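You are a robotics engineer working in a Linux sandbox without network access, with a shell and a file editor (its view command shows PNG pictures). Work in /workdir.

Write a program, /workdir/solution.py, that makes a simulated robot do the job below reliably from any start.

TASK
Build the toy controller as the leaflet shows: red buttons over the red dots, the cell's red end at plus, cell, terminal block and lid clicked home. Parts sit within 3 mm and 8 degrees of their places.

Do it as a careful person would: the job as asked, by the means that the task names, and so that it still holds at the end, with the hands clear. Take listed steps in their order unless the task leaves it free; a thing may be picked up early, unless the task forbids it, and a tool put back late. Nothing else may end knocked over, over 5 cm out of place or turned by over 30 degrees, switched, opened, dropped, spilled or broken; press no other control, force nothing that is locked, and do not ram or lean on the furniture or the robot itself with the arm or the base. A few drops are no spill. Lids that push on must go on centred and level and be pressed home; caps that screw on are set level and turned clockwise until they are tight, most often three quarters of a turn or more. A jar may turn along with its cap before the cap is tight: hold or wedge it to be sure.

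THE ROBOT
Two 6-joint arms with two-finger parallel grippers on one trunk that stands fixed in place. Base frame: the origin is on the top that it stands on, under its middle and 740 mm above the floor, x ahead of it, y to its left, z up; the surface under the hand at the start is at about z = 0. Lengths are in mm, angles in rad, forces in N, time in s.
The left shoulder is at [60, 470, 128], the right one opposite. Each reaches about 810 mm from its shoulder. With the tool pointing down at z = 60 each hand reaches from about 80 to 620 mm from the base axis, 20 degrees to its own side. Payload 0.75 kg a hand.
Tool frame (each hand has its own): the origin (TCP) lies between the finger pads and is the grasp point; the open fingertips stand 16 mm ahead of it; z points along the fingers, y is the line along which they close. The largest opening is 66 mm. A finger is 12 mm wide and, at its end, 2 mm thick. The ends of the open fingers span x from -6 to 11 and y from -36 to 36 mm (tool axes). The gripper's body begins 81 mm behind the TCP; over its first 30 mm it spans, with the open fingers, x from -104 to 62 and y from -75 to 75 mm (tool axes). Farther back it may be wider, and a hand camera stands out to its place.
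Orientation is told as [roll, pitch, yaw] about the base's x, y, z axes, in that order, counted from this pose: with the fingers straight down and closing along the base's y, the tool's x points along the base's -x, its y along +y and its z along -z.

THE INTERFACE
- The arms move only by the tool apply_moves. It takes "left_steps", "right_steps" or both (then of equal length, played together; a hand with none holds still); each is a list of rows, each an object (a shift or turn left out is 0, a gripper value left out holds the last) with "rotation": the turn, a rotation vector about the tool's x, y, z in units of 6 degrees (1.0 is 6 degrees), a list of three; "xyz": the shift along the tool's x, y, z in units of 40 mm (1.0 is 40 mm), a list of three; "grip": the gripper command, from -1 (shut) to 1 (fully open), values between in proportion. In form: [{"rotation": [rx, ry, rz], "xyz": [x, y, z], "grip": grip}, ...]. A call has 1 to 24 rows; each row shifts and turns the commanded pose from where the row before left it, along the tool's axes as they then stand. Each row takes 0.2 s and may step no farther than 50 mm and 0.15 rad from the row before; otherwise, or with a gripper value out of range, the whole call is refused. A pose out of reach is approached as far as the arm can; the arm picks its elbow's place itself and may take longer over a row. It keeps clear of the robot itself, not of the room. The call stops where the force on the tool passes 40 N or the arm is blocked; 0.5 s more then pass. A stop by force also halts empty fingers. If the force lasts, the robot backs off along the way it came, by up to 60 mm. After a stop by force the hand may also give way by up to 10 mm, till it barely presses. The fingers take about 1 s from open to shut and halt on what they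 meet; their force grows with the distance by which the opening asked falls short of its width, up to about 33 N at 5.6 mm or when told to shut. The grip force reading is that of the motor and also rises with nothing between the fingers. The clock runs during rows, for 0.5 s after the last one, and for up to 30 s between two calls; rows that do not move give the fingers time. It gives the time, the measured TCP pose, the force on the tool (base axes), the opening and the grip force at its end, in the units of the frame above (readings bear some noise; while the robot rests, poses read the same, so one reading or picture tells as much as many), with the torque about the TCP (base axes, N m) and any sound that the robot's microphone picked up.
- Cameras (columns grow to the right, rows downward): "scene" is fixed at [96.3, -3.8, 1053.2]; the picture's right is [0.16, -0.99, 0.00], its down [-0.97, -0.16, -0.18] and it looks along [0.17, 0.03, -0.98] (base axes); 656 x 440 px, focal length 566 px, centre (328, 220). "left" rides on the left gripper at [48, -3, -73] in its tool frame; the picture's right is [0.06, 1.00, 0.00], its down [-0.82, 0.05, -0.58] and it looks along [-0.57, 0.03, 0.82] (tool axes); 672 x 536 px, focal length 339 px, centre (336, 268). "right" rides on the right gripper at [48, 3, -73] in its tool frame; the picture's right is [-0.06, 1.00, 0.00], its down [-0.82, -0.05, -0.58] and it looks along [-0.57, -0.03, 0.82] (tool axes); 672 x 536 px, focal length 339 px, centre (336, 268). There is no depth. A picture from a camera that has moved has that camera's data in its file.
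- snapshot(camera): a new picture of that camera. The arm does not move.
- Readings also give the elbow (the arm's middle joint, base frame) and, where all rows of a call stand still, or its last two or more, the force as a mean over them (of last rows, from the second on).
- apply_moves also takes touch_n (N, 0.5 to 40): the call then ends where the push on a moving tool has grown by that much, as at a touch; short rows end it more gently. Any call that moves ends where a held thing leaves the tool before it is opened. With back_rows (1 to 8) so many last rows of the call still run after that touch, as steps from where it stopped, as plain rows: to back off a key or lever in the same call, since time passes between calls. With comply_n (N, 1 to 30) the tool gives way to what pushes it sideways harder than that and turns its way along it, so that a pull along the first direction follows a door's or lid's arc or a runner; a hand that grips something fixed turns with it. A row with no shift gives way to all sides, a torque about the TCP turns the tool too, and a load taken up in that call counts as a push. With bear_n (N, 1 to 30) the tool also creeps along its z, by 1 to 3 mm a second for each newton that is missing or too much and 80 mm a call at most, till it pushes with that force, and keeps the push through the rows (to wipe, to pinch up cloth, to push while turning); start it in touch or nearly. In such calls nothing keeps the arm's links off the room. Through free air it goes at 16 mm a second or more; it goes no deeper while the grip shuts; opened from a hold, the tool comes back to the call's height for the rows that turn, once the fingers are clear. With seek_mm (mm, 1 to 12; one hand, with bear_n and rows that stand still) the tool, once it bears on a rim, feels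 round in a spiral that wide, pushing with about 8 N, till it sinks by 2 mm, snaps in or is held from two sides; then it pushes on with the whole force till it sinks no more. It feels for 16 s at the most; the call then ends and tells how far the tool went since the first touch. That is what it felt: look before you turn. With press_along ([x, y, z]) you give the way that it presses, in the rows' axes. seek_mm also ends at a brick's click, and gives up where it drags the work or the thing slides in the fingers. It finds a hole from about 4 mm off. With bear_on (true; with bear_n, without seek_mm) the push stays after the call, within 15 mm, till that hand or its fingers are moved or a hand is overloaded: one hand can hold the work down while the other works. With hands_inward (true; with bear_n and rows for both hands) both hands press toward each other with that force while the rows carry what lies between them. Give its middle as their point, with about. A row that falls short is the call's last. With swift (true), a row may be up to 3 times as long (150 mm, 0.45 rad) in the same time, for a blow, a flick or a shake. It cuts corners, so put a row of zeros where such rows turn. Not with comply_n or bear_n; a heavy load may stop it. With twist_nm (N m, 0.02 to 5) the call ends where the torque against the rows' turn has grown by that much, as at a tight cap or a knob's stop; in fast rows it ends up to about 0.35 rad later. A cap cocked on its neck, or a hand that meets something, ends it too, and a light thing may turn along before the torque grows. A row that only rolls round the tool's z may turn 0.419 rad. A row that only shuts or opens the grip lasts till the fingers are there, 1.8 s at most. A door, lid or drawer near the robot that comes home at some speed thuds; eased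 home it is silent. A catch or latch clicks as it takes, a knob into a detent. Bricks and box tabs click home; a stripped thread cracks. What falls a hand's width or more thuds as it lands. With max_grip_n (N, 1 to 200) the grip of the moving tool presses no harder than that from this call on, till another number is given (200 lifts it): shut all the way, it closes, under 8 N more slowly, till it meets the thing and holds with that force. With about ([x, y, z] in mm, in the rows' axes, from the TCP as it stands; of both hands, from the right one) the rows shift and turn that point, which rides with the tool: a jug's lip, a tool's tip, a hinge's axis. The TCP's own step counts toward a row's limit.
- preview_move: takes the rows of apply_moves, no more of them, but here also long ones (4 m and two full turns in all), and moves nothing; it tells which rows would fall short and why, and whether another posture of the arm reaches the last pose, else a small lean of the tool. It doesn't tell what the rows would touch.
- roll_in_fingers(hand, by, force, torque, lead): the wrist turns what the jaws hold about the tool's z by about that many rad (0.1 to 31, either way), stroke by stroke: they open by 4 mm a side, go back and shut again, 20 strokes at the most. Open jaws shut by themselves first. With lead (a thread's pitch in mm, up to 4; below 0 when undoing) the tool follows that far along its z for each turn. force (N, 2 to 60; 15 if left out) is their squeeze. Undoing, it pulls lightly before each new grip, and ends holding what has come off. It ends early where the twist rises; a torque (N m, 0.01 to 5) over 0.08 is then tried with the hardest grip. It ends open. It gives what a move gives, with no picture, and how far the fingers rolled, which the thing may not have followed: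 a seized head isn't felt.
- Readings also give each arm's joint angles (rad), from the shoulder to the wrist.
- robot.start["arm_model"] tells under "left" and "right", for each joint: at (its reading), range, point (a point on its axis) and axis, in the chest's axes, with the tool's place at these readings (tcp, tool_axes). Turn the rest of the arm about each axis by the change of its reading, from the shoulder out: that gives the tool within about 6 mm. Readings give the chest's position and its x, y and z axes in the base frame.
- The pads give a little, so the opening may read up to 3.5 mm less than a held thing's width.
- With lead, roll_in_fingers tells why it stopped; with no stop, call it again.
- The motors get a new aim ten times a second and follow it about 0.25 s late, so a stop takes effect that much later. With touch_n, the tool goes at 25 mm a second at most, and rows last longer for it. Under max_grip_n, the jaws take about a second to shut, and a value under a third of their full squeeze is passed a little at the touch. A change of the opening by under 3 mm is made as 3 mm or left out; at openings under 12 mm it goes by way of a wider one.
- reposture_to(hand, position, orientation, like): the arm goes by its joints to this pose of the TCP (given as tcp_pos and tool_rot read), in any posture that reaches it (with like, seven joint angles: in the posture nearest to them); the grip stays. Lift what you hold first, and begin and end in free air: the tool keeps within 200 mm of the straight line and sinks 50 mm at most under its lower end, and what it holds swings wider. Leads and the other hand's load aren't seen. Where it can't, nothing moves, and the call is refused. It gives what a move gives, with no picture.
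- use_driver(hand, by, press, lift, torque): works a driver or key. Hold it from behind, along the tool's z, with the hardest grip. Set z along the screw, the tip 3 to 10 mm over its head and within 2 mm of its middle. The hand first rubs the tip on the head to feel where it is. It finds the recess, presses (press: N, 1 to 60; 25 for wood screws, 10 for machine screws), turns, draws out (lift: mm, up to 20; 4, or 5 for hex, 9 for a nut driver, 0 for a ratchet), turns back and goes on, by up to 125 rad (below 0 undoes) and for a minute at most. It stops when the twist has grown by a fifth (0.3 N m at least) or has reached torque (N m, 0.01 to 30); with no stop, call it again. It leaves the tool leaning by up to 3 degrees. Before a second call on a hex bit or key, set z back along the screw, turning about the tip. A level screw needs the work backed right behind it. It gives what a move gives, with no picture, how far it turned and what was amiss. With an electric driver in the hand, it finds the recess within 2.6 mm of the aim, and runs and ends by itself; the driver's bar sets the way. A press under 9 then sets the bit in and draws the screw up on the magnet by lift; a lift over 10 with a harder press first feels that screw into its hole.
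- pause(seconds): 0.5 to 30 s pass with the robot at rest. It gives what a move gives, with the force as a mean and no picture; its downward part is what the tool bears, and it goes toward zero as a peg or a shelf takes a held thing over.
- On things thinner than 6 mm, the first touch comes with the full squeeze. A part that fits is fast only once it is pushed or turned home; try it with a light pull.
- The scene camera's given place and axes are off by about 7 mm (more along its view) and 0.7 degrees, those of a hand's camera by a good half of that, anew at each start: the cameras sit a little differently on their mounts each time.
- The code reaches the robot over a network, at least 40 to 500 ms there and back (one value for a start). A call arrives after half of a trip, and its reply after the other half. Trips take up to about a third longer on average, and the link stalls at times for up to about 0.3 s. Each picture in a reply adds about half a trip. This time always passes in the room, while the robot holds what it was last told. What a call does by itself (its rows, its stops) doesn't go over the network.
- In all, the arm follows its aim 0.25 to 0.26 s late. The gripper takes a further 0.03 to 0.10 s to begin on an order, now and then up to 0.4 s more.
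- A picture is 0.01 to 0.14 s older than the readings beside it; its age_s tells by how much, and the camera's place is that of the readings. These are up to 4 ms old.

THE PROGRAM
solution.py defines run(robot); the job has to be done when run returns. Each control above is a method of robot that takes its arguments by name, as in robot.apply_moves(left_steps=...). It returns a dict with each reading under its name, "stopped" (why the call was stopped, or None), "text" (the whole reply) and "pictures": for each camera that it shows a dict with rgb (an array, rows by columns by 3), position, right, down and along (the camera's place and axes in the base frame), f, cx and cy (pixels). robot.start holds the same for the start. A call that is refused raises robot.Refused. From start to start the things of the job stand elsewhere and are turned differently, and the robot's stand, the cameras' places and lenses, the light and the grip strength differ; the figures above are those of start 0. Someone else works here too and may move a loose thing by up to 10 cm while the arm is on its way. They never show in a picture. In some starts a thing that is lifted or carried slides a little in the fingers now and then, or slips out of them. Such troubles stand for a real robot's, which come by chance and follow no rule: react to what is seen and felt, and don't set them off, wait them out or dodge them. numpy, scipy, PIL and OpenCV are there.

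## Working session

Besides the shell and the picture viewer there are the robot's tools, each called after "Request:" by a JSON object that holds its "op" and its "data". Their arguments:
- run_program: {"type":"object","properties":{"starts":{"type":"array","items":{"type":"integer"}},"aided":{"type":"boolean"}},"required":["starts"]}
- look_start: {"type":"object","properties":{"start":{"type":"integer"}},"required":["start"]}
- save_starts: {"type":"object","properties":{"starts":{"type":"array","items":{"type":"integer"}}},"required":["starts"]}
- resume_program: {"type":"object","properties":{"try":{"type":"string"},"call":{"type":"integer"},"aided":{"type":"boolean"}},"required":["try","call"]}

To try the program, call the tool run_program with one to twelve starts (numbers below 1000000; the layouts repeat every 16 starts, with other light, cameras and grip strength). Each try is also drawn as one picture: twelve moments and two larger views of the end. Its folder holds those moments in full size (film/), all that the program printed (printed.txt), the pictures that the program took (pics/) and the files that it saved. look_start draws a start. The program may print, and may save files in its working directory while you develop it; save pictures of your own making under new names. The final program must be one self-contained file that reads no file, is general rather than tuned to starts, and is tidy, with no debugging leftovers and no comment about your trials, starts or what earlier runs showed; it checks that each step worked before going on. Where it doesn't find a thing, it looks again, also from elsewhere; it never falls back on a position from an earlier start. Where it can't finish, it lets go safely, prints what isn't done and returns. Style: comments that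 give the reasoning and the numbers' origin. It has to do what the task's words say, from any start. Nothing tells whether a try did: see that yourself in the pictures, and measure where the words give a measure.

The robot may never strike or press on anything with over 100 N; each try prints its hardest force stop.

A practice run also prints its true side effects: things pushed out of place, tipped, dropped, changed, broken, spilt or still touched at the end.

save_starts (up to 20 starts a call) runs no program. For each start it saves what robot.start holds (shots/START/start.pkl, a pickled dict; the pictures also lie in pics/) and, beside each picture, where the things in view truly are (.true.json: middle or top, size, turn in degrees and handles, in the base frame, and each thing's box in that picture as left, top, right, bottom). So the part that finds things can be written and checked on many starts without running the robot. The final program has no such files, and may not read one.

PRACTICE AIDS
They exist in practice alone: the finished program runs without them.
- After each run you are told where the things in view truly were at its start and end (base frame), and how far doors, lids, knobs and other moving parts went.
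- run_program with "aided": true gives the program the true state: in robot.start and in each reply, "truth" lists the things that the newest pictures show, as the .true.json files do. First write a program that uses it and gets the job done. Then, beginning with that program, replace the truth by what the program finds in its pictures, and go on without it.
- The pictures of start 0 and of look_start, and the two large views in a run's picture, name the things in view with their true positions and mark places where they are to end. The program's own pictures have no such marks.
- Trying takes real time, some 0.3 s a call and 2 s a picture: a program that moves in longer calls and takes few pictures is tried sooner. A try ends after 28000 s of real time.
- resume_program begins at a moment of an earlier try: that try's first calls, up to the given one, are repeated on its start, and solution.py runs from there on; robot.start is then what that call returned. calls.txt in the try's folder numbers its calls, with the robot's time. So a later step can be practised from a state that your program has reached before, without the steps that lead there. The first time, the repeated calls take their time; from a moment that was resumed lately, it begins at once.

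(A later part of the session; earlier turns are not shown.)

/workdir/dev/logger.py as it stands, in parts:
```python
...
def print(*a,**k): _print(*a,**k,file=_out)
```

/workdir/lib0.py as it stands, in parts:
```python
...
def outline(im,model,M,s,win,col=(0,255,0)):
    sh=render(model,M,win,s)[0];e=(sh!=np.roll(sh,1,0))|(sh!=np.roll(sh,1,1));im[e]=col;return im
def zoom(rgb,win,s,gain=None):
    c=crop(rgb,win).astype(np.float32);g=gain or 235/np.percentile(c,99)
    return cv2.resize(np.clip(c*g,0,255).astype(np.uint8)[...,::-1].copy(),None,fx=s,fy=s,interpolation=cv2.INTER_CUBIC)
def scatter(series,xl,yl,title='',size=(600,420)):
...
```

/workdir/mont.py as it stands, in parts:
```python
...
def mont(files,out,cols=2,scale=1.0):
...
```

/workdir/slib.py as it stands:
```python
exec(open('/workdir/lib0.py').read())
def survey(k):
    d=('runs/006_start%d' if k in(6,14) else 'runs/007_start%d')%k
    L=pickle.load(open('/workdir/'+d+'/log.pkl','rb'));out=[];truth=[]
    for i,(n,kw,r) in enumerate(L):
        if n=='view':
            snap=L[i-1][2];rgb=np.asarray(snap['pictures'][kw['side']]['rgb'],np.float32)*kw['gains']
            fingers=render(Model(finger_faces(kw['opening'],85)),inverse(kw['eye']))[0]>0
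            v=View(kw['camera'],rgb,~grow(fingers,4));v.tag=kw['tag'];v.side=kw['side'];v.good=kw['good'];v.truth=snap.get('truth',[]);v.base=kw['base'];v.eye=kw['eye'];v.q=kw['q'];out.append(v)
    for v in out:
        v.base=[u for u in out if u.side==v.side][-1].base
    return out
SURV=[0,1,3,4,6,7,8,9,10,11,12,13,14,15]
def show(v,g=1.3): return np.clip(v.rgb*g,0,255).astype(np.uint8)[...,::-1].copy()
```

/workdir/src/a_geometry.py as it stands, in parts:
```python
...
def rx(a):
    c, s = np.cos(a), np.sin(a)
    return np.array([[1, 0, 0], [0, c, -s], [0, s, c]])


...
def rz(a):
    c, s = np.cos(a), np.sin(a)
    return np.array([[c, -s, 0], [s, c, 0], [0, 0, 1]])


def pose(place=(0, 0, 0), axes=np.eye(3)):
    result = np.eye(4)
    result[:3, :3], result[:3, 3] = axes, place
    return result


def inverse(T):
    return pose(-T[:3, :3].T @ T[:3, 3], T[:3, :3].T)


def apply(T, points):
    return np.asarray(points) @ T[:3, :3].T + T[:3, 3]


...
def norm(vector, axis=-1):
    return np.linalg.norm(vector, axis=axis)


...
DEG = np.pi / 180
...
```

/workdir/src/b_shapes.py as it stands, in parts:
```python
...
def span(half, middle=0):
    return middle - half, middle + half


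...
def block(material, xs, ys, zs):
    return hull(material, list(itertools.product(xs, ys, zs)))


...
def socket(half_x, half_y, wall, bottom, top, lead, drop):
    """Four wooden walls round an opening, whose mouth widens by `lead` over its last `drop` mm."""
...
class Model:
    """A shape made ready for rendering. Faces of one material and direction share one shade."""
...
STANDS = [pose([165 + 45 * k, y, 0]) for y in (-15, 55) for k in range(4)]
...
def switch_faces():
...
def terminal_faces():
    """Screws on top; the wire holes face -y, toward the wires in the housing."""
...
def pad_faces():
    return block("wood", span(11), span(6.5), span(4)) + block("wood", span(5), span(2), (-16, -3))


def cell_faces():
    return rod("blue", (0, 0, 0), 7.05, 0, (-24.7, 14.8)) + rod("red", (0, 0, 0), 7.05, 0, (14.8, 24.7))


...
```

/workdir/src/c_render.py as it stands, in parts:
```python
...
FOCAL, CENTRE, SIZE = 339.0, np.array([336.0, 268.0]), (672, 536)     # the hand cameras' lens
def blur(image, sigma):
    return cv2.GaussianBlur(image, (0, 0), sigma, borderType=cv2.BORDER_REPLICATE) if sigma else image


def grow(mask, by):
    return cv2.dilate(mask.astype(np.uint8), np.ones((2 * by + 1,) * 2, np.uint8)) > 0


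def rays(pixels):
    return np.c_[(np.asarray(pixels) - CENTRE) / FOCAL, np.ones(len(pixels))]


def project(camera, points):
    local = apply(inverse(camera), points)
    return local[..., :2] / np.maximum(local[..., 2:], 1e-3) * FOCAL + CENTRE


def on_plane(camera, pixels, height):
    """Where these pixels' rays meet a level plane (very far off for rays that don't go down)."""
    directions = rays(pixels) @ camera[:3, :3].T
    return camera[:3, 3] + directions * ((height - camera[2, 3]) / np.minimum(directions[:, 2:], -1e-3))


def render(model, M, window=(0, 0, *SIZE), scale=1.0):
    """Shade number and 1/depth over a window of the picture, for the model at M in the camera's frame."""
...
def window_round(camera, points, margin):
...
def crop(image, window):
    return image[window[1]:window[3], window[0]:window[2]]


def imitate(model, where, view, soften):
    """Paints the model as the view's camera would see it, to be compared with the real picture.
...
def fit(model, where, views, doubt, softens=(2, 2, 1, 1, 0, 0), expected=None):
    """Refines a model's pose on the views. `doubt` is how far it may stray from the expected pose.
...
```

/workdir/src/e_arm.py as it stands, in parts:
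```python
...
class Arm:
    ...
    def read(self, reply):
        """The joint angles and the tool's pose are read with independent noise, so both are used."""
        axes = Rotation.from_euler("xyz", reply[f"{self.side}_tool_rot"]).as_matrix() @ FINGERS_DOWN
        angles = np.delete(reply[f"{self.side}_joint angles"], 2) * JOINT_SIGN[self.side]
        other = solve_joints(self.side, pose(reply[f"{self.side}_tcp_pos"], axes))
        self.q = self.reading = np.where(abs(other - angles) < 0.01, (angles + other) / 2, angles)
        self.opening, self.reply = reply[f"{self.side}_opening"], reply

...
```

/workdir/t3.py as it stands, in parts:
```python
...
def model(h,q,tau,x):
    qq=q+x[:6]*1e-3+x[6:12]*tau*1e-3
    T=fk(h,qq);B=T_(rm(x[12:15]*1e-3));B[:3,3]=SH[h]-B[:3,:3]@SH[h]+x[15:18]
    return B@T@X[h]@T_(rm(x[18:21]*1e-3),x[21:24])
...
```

View /workdir/v/a.png

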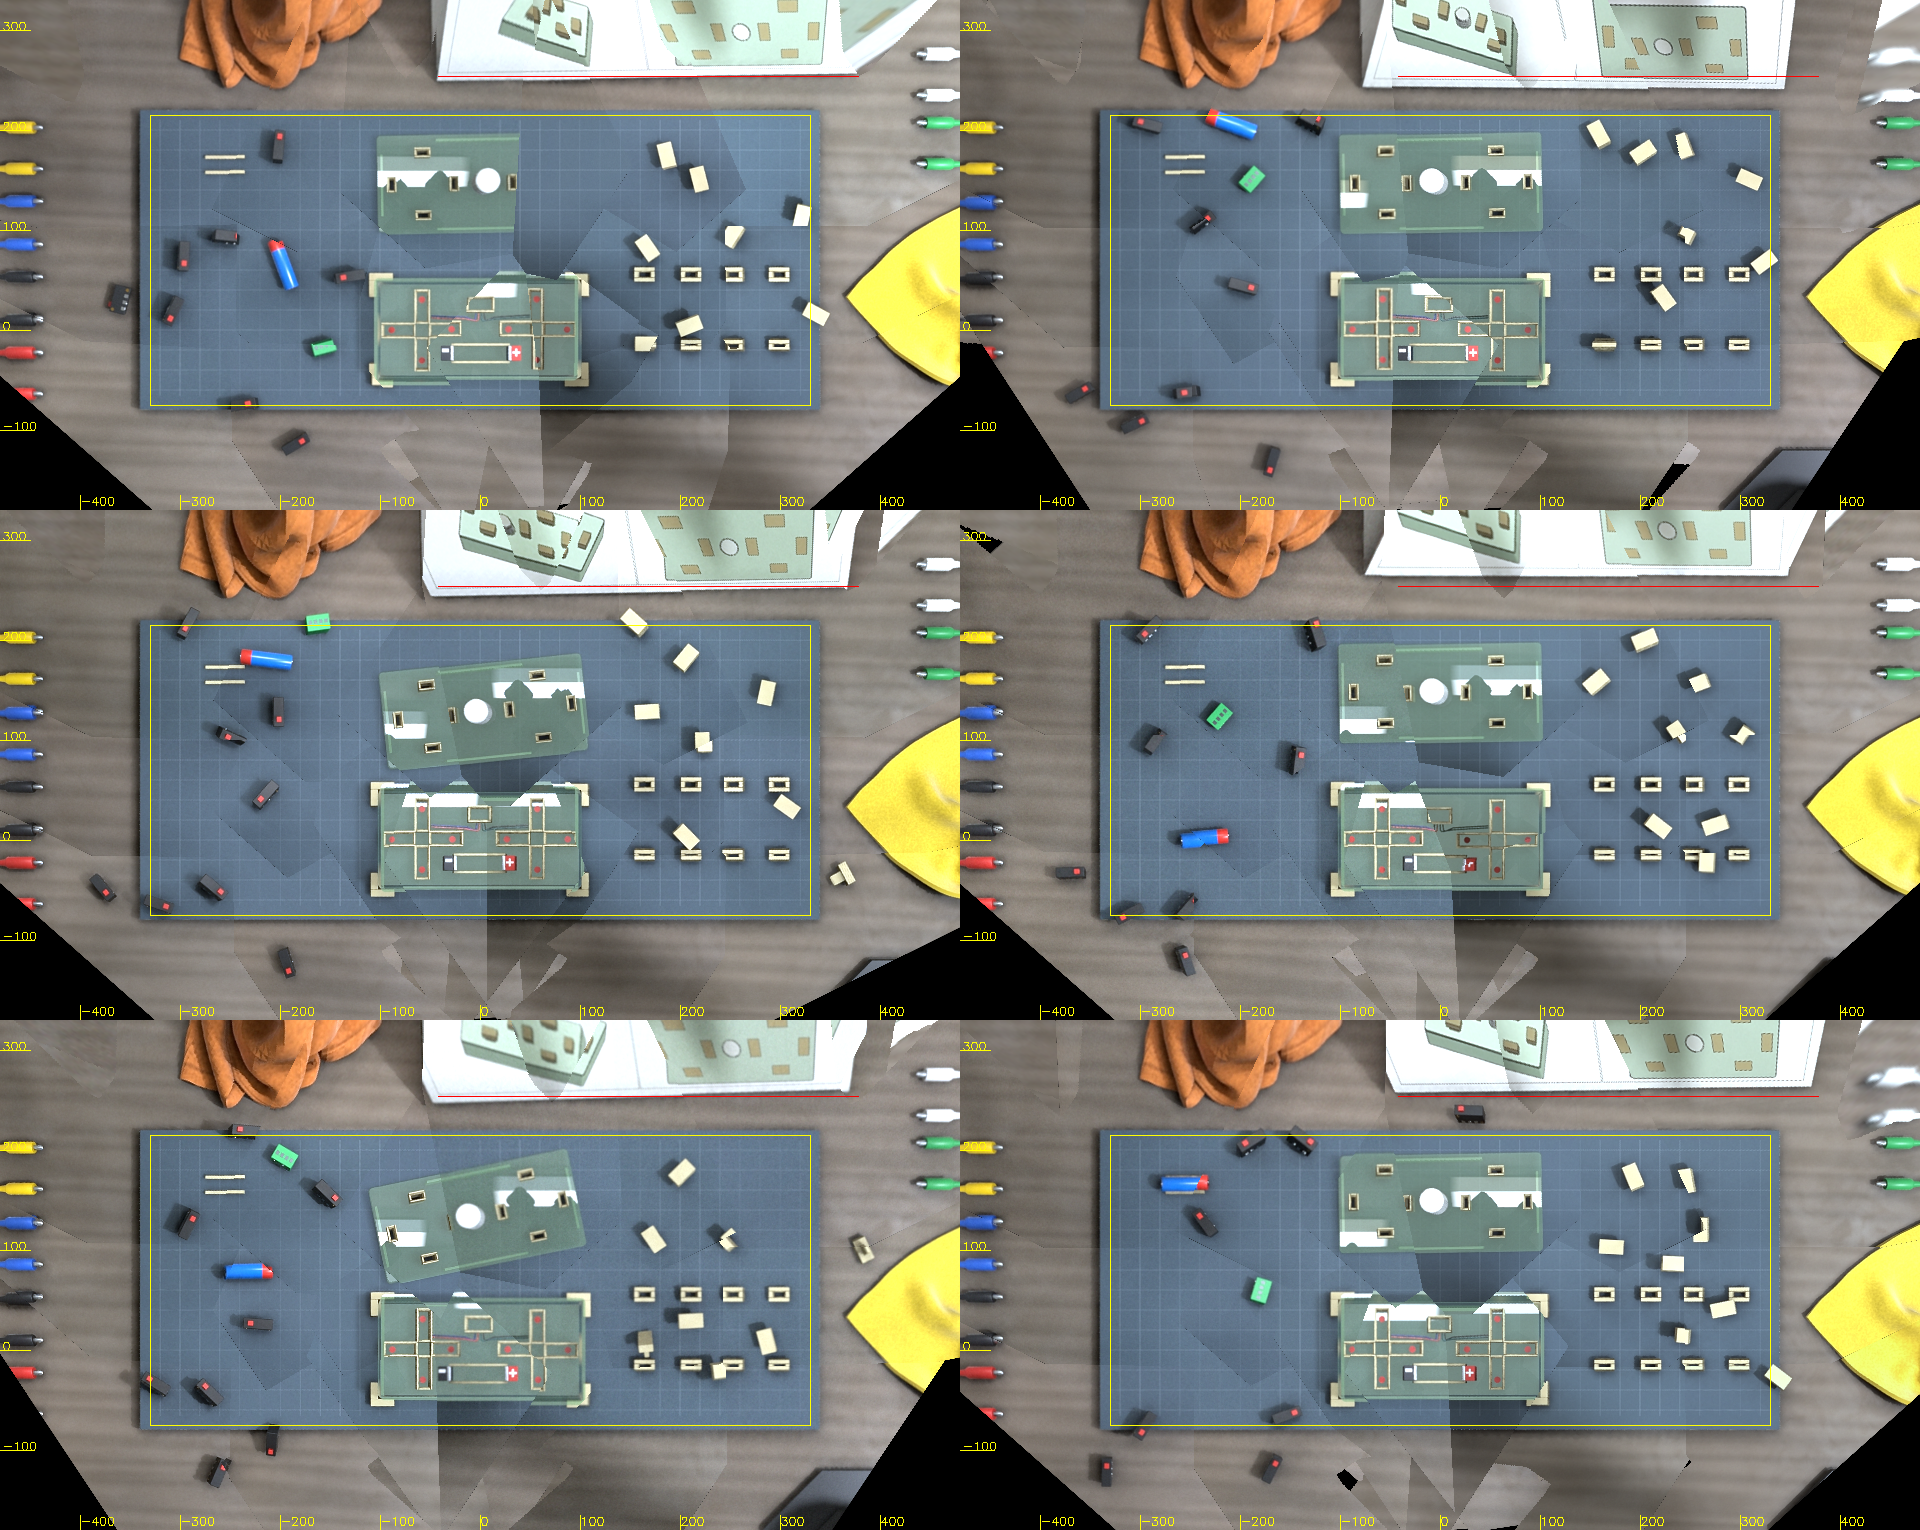

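```bash
cd /workdir && cat > t17.py <<'EOF'
exec(open('slib.py').read())
from scipy.optimize import minimize
def misfit(model,where,views):
    tot=0;n=0
    for v in views:
        s=imitate(model,where,v,0.5)
        if s is None: continue
        e=((s['real']-s['painted'])**2).sum(-1)[s['used']];tot+=np.log(e/200+1).sum();n+=len(e)
    return tot/max(n,1)
def visible(v,p,d,m=25):
    px=project(v.camera,np.array(p,float));return v.good and norm(v.camera[:3,3]-p)<d and (px>m).all() and (px<np.array(SIZE)-m).all() and not grow(~v.usable,m)[int(px[1]),int(px[0])]
VV={k:survey(k) for k in(0,3,9,11,13,15)}
def sheet(model,where,views,name):
    ims=[]
    for v in views[:8]:
        win=window_round(v.camera,apply(where,model.points),10);s=max(2,min(8,440//(win[2]-win[0])));ims.append(outline(zoom(v.rgb,win,s,1.1),model,inverse(v.camera)@where,s,win)[:440,:440])
    return ims
ims=[]
# stand
best=[]
for k in VV:
    for S in STANDS:
        for v in VV[k]:
            if visible(v,S[:3,3]+[0,0,15],190): best.append((norm(v.camera[:3,3]-S[:3,3]),k,S,v))
print(len(best));best.sort(key=lambda b:b[0])
f=lambda p:Model(socket(p[0],p[1],p[2],11,p[3],p[4],1.6))
cost=lambda p:sum(misfit(f(p),S,[v]) for d,k,S,v in best[:14])
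r=minimize(cost,[5.4,2.4,4,21,1],method='Powell',options=dict(xtol=.05,ftol=1e-3,maxfev=150));print('stand',r.x)
for d,k,S,v in best[:4]: ims+=sheet(f(r.x),S,[v],'')
vs=[v for k in(0,3,9,11,13) for v in VV[k] if visible(v,np.array([-255,165,13]),300)][:14]
f=lambda p:Model(sum([block('wood',span(p[0]),span(p[1],s*p[2]),(11,p[3])) for s in(-1,1)],[]))
r=minimize(lambda p:misfit(f(p),pose([p[4],p[5],0]),vs),[20,1.5,8,15,-255,165],method='Powell',options=dict(xtol=.05,ftol=1e-3,maxfev=200));print('rails',r.x,len(vs))
ims+=sheet(f(r.x),pose([*r.x[4:],0]),vs[:4],'')
mont(ims,'v/a.png',4)
def tri(obs):
    A=np.zeros((3,3));b=np.zeros(3)
    for v,p in obs:
        d=v.camera[:3,:3]@rays([p])[0];d/=norm(d);P=np.eye(3)-np.outer(d,d);A+=P;b+=P@v.camera[:3,3]
    return np.linalg.solve(A,b)
EOF
time python3 t17.py
```

```text
91
stand [ 5.58  2.66  4.05 20.47  0.85]
rails [  20.08    1.67    7.49   13.88 -255.04  165.12] 14
real	0m16.280s
user	0m15.704s
sys	0m0.748s
```

View /workdir/v/a.png

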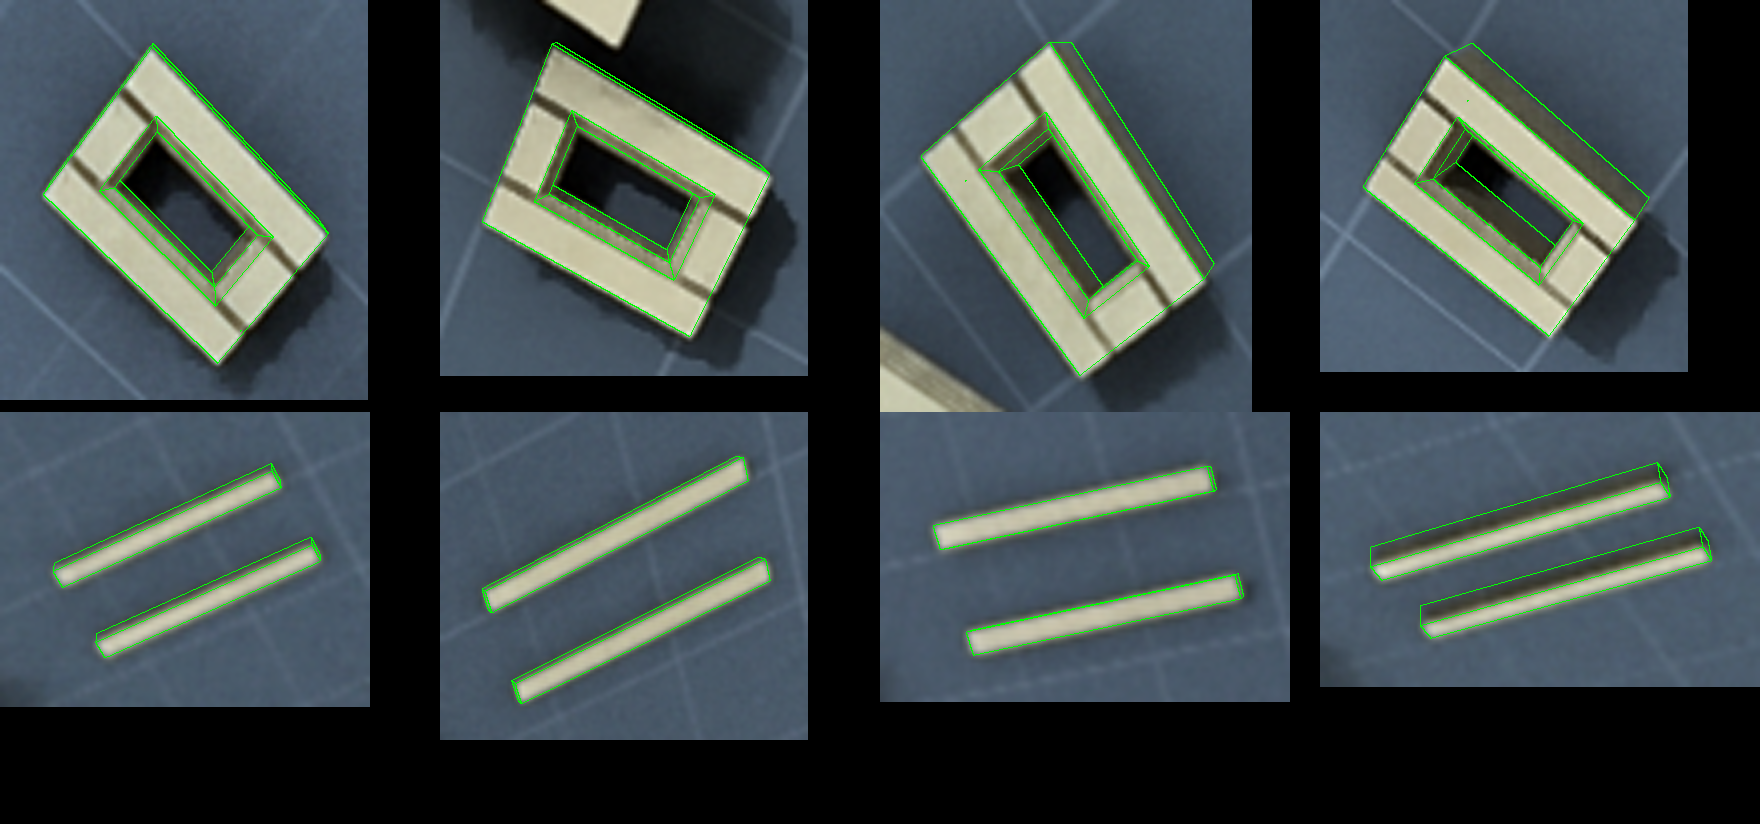

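```bash
cd /workdir
cat > t18.py <<'EOF'
exec(open('slib.py').read())
MOD={'switch':Model(switch_faces()),'pad':Model(pad_faces()),'terminal':Model(terminal_faces()),'cell':Model(cell_faces())}
def visible(v,p,d,m=25):
    px=project(v.camera,np.array(p,float));return v.good and norm(v.camera[:3,3]-p)<d and (px>m).all() and (px<np.array(SIZE)-m).all() and not grow(~v.usable,m)[int(px[1]),int(px[0])]
def things(V):
    out=[]
    for v in V:
        for t in v.truth:
            k=[n for n in MOD if n in t['name']]
            if k and not any(norm(np.array(t['centre'])-u['centre'])<4 for u in out):
                side='left' if t['centre'][1]>-100 else 'right';B=[u for u in V if u.side==side][0].base
                out.append(dict(t,kind=k[0],p=apply(B,t['centre']),B=B))
    return out
if __name__=='__main__':
  S={}
  for k in SURV:
    V=survey(k);T=things(V)
    print(k,len(T),[(t['kind'],t['tilt'],t['foot_top_z'],t['p'][:2].round().tolist()) for t in T if t['tilt']>3 or t['foot_top_z'][0] not in(0,11)])
    for t in T:
        if t['tilt']>3 and t['kind']!='cell': continue
        vs=sorted([v for v in V if visible(v,t['p'],330)],key=lambda v:norm(v.camera[:3,3]-t['p']))[:3]
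        if not vs: continue
        z=t['foot_top_z'][0]+dict(switch=7.9,pad=16,terminal=7.4,cell=7)[t['kind']];best=None
        yaw=t['yaw']*DEG+np.arctan2(t['B'][1,0],t['B'][0,0]);m=MOD[t['kind']]
        P=fit(m,pose([*t['p'][:2],z],rz(yaw)),vs,[3,3,.3,.01,.01,.05])[0]
        for v in vs:
            win=window_round(v.camera,apply(P,m.points),14);sh=render(m,inverse(v.camera)@P,win)[0];c=blur(crop(v.rgb,win),.7);us=crop(v.usable,win)
            for s in np.unique(sh):
                core=~grow(sh!=s,1 if s else 2)&us
                if s==0:
                    g=on_plane(v.camera,np.argwhere(core)[:,::-1]+win[:2],11);on=(abs(g[:,0])<340)&(g[:,1]>-80)&(g[:,1]<220)
                    S.setdefault('mat',[]).append(c[core][on][::9]);S.setdefault('table',[]).append(c[core][~on][::3])
                else: S.setdefault(t['kind']+':'+m.materials[s],[]).append(c[core])
  pickle.dump({k:np.vstack(v) for k,v in S.items()},open('colours.pkl','wb'))
EOF
time python3 t18.py; cat > t19.py <<'EOF'
exec(open('slib.py').read())
S=pickle.load(open('colours.pkl','rb'));rng=np.random.default_rng(0)
col={'mat':(200,120,60),'table':(60,90,140),'switch:black':(0,0,0),'switch:red':(0,0,255),'pad:wood':(0,200,220),'terminal:green':(0,180,0),'cell:blue':(255,0,0),'cell:red':(255,0,255)}
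A=[];B=[];C=[]
for k,c in col.items():
    x=S[k][rng.integers(len(S[k]),size=1500)];l=np.log(x+6);print(k,len(S[k]),np.percentile(S[k],[2,20,50,80,98],axis=0).round().tolist())
    A.append((l[:,0]-l[:,1],l[:,2]-l[:,1],c,'.'));B.append((l[:,2]-l[:,1],l[:,1],c,'.'));C.append((l[:,0]-l[:,1],l[:,1],c,'.'))
mont([scatter(A,(-1.4,1.6),(-.7,1.2),'r-g / b-g',(900,600)),scatter(B,(-.6,.5),(2,5.8),'b-g / g',(900,600)),scatter(C,(-.5,.4),(2,5.8),'r-g / g',(900,600)),scatter(A,(-.4,.3),(-.5,.4),'r-g / b-g',(900,600))],'v/a.png',2)
EOF
python3 t19.py
```

```text
0 18 [('switch', 90, [0.0, 10.0], [-353.0, 33.0]), ('terminal', 90, [11.0, 22.0], [-150.0, -19.0])]
1 17 [('switch', 90, [0.0, 10.0], [-153.0, 246.0]), ('cell', 11, [10.0, 26.0], [-239.0, 59.0])]
3 18 [('terminal', 90, [11.0, 22.0], [-181.0, 150.0])]
4 18 [('switch', 90, [0.0, 10.0], [-158.0, -108.0]), ('switch', 90, [0.0, 10.0], [-322.0, -110.0]), ('terminal', 90, [11.0, 22.0], [-176.0, 200.0])]
6 16 [('switch', 34, [-1.0, 31.0], [-272.0, -85.0]), ('pad', 90, [0.0, 13.0], [354.0, -20.0]), ('pad', 90, [0.0, 13.0], [355.0, 82.0]), ('pad', 90, [0.0, 13.0], [365.0, 105.0])]
7 17 [('pad', 90, [0.0, 13.0], [363.0, -37.0]), ('pad', 180, [11.0, 31.0], [254.0, 134.0])]
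8 18 [('switch', 90, [0.0, 10.0], [-354.0, 20.0]), ('terminal', 90, [11.0, 22.0], [-166.0, 82.0])]
9 17 []
10 16 []
11 18 [('pad', 180, [0.0, 20.0], [381.0, 95.0]), ('terminal', 90, [11.0, 22.0], [-203.0, 140.0])]
12 19 [('switch', 33, [0.0, 31.0], [-206.0, -87.0]), ('pad', 180, [0.0, 20.0], [385.0, 107.0]), ('pad', 61, [5.0, 34.0], [166.0, 12.0]), ('cell', 11, [10.0, 26.0], [-231.0, 82.0]), ('terminal', 90, [11.0, 22.0], [-194.0, 194.0])]
13 17 [('pad', 180, [0.0, 20.0], [385.0, 63.0])]
14 18 [('switch', 27, [0.0, 29.0], [-240.0, -101.0]), ('switch', 90, [0.0, 10.0], [-187.0, 226.0]), ('switch', 90, [0.0, 28.0], [-109.0, 238.0]), ('pad', 180, [11.0, 31.0], [187.0, 21.0]), ('pad', 90, [11.0, 24.0], [277.0, 43.0]), ('terminal', 90, [11.0, 22.0], [-235.0, 128.0])]
15 16 []
mat 234000 [[22.0, 27.0, 29.0], [53.0, 63.0, 72.0], [66.0, 80.0, 94.0], [74.0, 89.0, 104.0], [177.0, 171.0, 160.0]]
table 120222 [[27.0, 24.0, 20.0], [70.0, 66.0, 61.0], [91.0, 87.0, 82.0], [108.0, 102.0, 97.0], [174.0, 177.0, 181.0]]
switch:black 272468 [[9.0, 11.0, 11.0], [23.0, 25.0, 27.0], [47.0, 48.0, 52.0], [64.0, 69.0, 77.0], [144.0, 92.0, 103.0]]
switch:red 13040 [[14.0, 15.0, 16.0], [34.0, 33.0, 35.0], [55.0, 55.0, 58.0], [83.0, 74.0, 82.0], [208.0, 96.0, 107.0]]
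pad:wood 333837 [[48.0, 54.0, 47.0], [79.0, 92.0, 101.0], [181.0, 179.0, 154.0], [192.0, 190.0, 164.0], [210.0, 209.0, 182.0]]
real	0m17.124s
user	0m18.419s
sys	0m0.867s
Traceback (most recent call last):
  File "/workdir/t19.py", line 6, in <module>
    x=S[k][rng.integers(len(S[k]),size=1500)];l=np.log(x+6);print(k,len(S[k]),np.percentile(S[k],[2,20,50,80,98],axis=0).round().tolist())
      ~^^^
KeyError: 'terminal:green'
```

View /workdir/v/a.png

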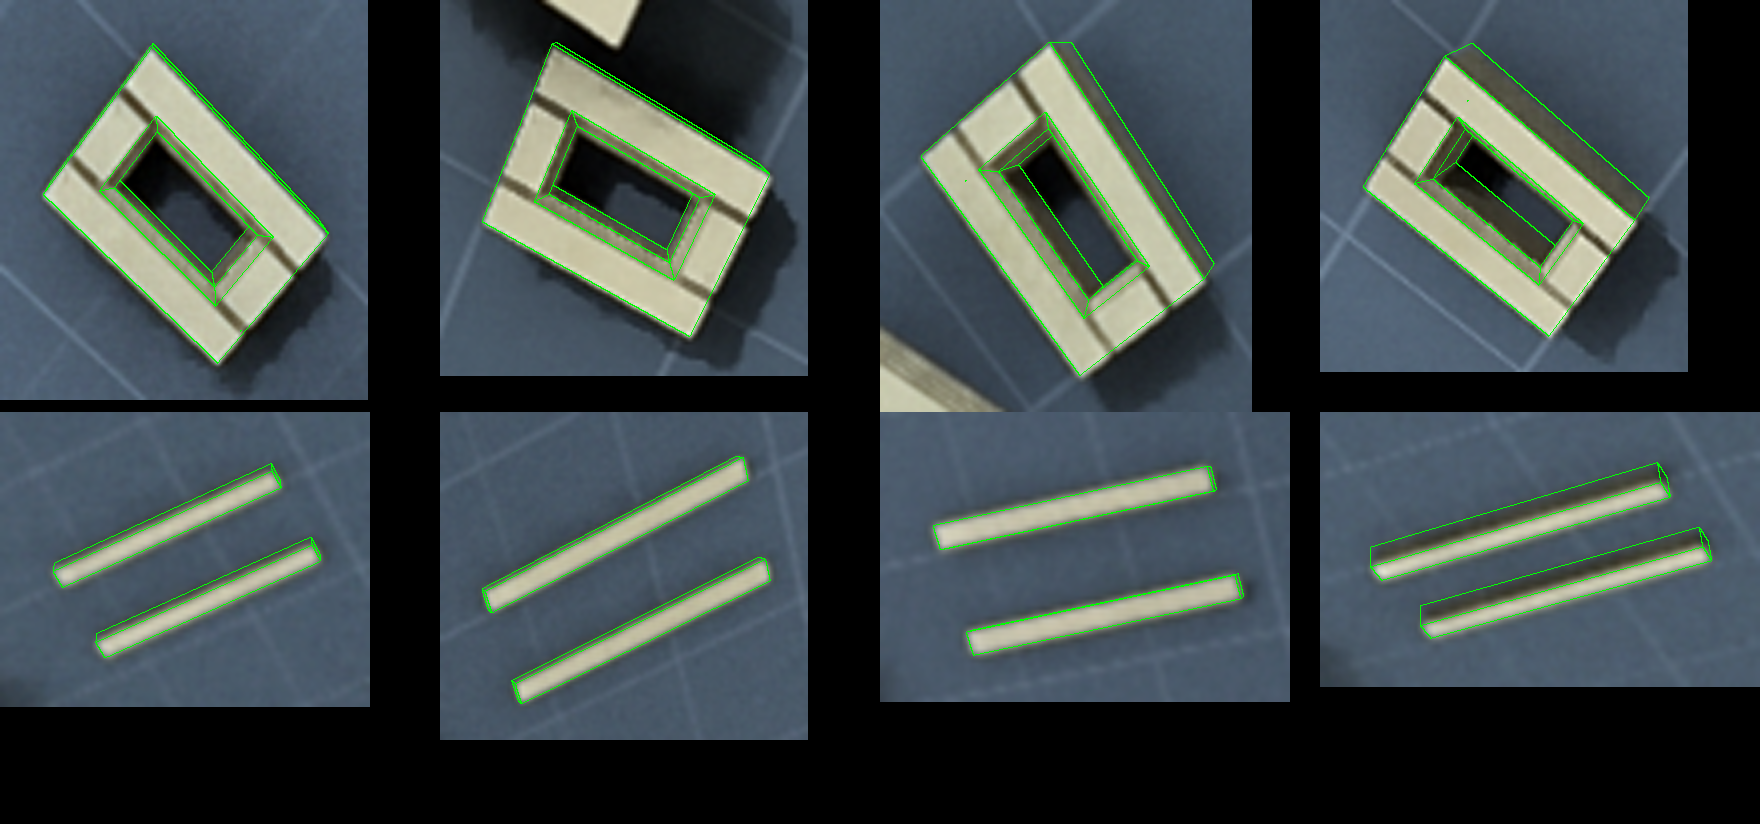

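```bash
cd /workdir && python3 - <<'EOF'
s=open('t18.py').read()
s=s.replace("    print(k,len(T)","    0 and print(k,len(T)")
s=s.replace("        if t['tilt']>3 and t['kind']!='cell': continue\n","        if t['tilt']>3 and t['kind']!='terminal': continue\n")
s=s.replace("        P=fit(m,pose([*t['p'][:2],z],rz(yaw)),vs,[3,3,.3,.01,.01,.05])[0]\n","""        def mis(P):
            s=imitate(m,P,vs[0],.5);return 9e9 if s is None else np.log(((s['real']-s['painted'])**2).sum(-1)[s['used']]/200+1).mean()
        R=rx(-np.pi/2) if t['kind']=='terminal' else np.eye(3);z-=2*(t['kind']=='terminal')
        P=min([fit(m,pose([*t['p'][:2],z],rz(yaw+j*np.pi/2)@R),vs,[5,5,.3,.01,.01,.1],(3,3,2,2,1,1,0))[0] for j in range(4)],key=mis)
        if t['kind']=='switch' and k<4: print(k,(P[:2,3]-t['p'][:2]),round((np.arctan2(P[1,0],P[0,0])-yaw)/DEG)%360,mis(P))
""")
open('t18.py','w').write(s)
EOF
time python3 t18.py | head -24; python3 t19.py
```

```text
0 [0.51 0.63] 188 0.35202095
0 [-4.23  1.09] 2 0.18805522
0 [-4.01  0.27] 1 0.41645613
0 [ 0.88 -1.13] 184 0.37717605
0 [0.95 0.13] 94 0.89352113
0 [-1.53 -0.55] 183 0.22669815
0 [-1.9  -0.28] 3 1.1670972
1 [-1.4   0.38] 177 0.8706665
1 [-1.58  0.88] 354 0.75938535
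1 [ 1.93 -1.72] 6 1.065804
1 [0.23 0.74] 181 1.0140754
1 [-2.65 -0.83] 5 1.3512923
1 [-1.23  0.05] 4 0.6622496
1 [-0.4  -0.11] 6 0.6549601
3 [1.83 0.17] 193 0.7982231
3 [-1.3  -0.69] 179 0.58566356
3 [-4.02 -0.15] 1 0.1729924
3 [1.28 0.96] 180 0.55170935
3 [-3.99 -1.15] 181 0.5719661
3 [-2.5   1.73] 3 0.86157566
3 [0.16 0.73] 348 1.1712496
3 [ 0.31 -0.9 ] 179 0.41093957
mat 236700 [[22.0, 27.0, 28.0], [53.0, 63.0, 72.0], [66.0, 80.0, 94.0], [74.0, 89.0, 104.0], [176.0, 171.0, 158.0]]
table 121328 [[26.0, 23.0, 19.0], [70.0, 66.0, 61.0], [91.0, 87.0, 82.0], [108.0, 102.0, 97.0], [174.0, 177.0, 181.0]]
switch:black 272576 [[9.0, 10.0, 10.0], [23.0, 25.0, 27.0], [47.0, 49.0, 52.0], [64.0, 70.0, 78.0], [133.0, 92.0, 104.0]]
switch:red 13463 [[15.0, 16.0, 16.0], [35.0, 35.0, 37.0], [54.0, 54.0, 56.0], [89.0, 75.0, 82.0], [217.0, 97.0, 105.0]]
pad:wood 334185 [[49.0, 55.0, 47.0], [79.0, 92.0, 102.0], [181.0, 179.0, 154.0], [192.0, 190.0, 164.0], [210.0, 209.0, 182.0]]
terminal:green 26041 [[12.0, 39.0, 26.0], [42.0, 69.0, 66.0], [62.0, 109.0, 95.0], [82.0, 174.0, 120.0], [129.0, 194.0, 166.0]]
cell:blue 26359 [[12.0, 32.0, 45.0], [27.0, 66.0, 83.0], [46.0, 82.0, 150.0], [62.0, 111.0, 211.0], [146.0, 160.0, 248.0]]
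cell:red 7567 [[15.0, 18.0, 19.0], [50.0, 41.0, 41.0], [66.0, 62.0, 72.0], [134.0, 77.0, 92.0], [202.0, 98.0, 147.0]]
real	1m2.106s
user	1m8.239s
sys	0m0.578s
```

View /workdir/v/a.png

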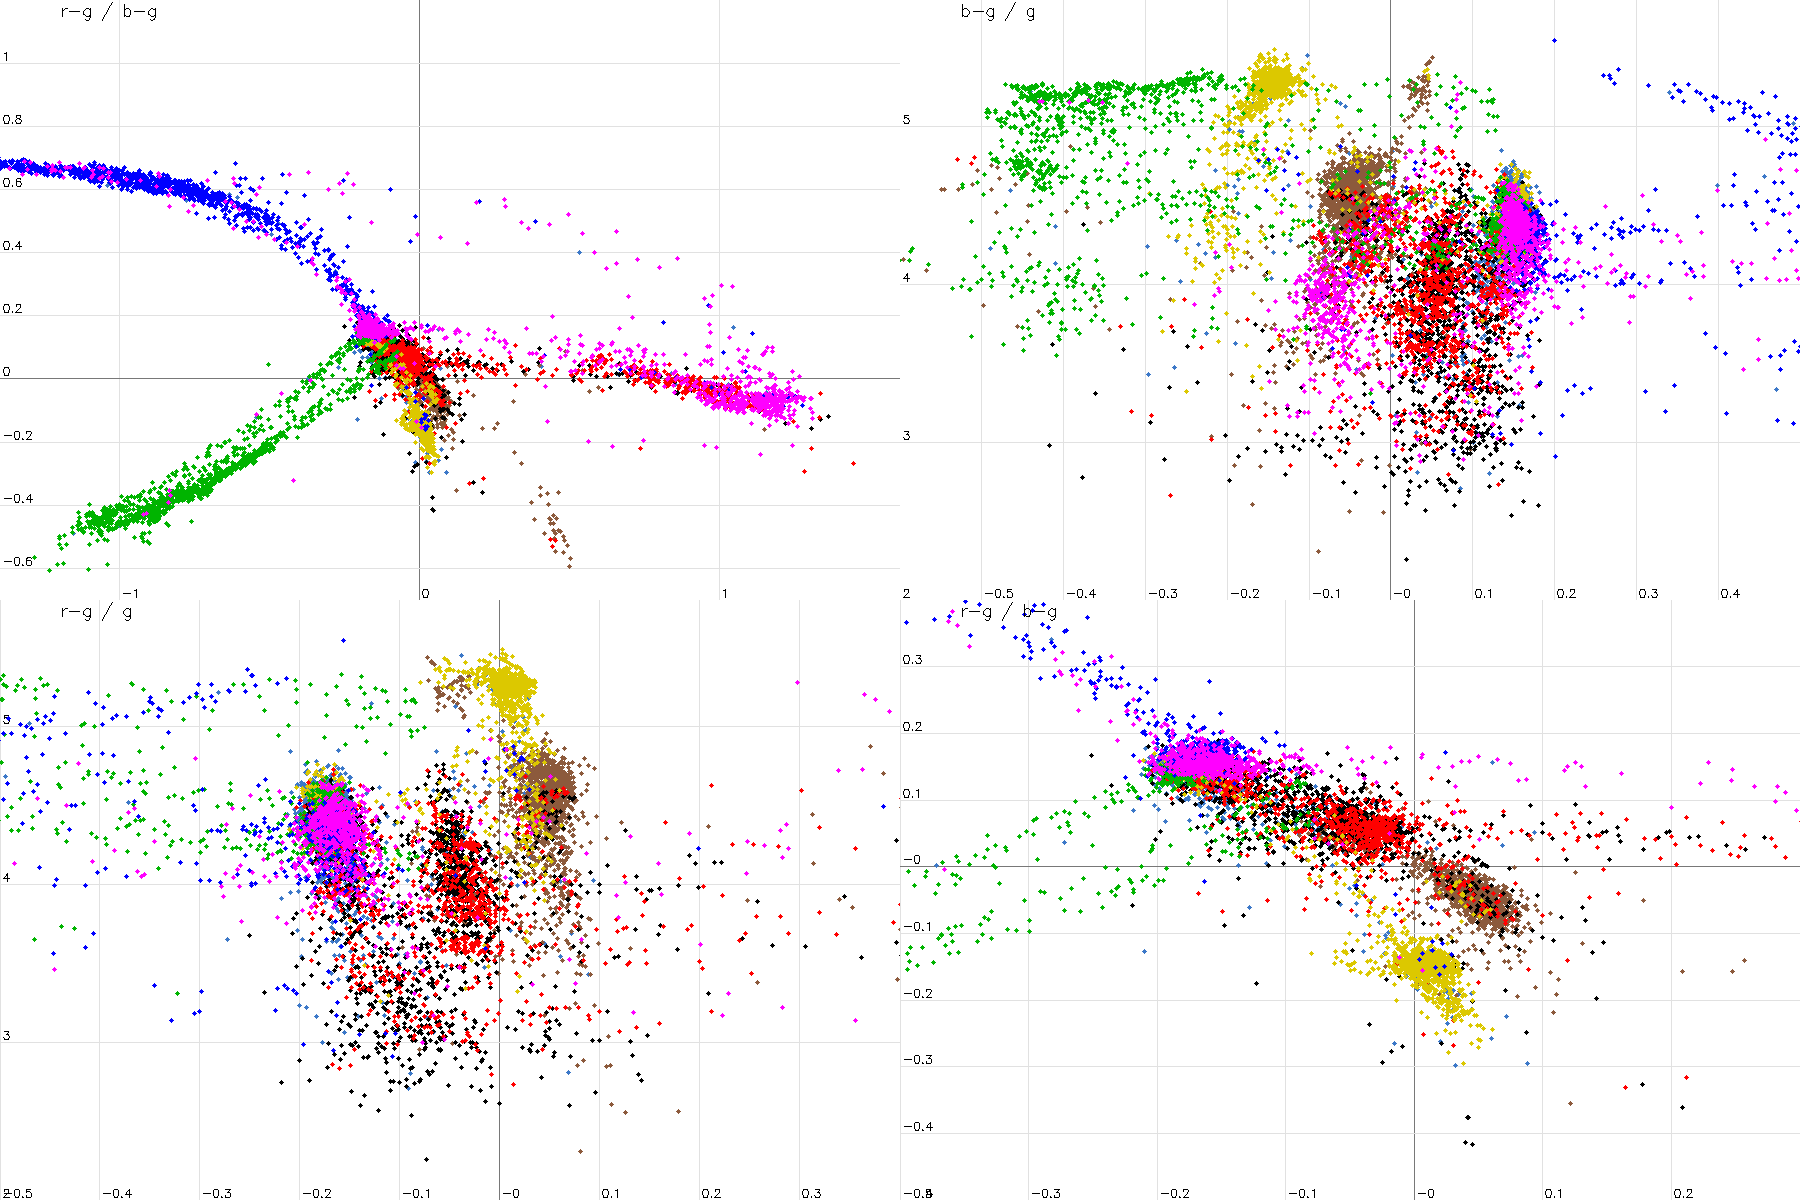

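```bash
cd /workdir && cat > t19.py <<'EOF'
exec(open('slib.py').read())
def likeness(rgb):
    light = np.log(blur(rgb, 0.7) + 6)
    level, a, b = light[..., 1], light[..., 0] - light[..., 1], light[..., 2] - light[..., 1]
    def all_of(*terms):
        return np.clip(np.min(terms, 0), -1, 1)
    sheen = all_of((0.065 - np.hypot(a + 0.045, b - 0.055)) / 0.025, (4.75 - level) / 0.15)
    return {"red": all_of((a - 0.35) / 0.2, (b + 0.3) / 0.1),
            "blue": all_of((b - 0.33) / 0.1),
            "green": all_of((-0.38 - a) / 0.12, (-0.08 - b) / 0.1),
            "wood": all_of((-0.11 - b + 0.07 * np.clip((level - 4.7) / 0.4, 0, 1)) / 0.04, (b + 0.45) / 0.05, (0.13 - abs(a - 0.01)) / 0.04),
            "black": np.maximum(sheen, all_of((3.55 - level) / 0.3, (0.3 - abs(a)) / 0.1))}
COL={'red':(0,0,255),'blue':(255,0,0),'green':(0,255,0),'wood':(0,255,255),'black':(255,0,255)}
ims=[]
for k,pick in((1,'switch'),(12,'pad'),(14,'switch'),(6,'pad'),(9,'cell'),(3,'term')):
    V=survey(k);v=[v for v in V if v.tag[0]=='close' and pick in v.tag[1]]
    v=v[-1] if v else V[5]
    L=likeness(v.rgb);im=np.zeros((536,672,3))
    for n,c in COL.items(): im+=np.maximum(L[n],0)[...,None]*c
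    im[~v.usable]=40
    ims+=[show(v)[:360],np.clip(im,0,255).astype(np.uint8)[:360]]
mont(ims,'v/a.png',4,.75)
ims=[]
for k,i in((1,5),(12,-3),(14,6),(6,-5),(9,1),(11,2)):
    V=[v for v in survey(k) if v.tag[0]=='survey'];v=V[i]
    L=likeness(v.rgb);im=np.zeros((536,672,3))
    for n,c in COL.items(): im+=np.maximum(L[n],0)[...,None]*c
    im[~v.usable]=40
    ims+=[show(v)[:400],np.clip(im,0,255).astype(np.uint8)[:400]]
mont(ims,'v/b.png',4,.75)
cv2.imwrite('v/a.png',np.vstack([cv2.imread('v/a.png'),cv2.imread('v/b.png')]))
EOF
python3 t19.py
```

```text
(no output)
```

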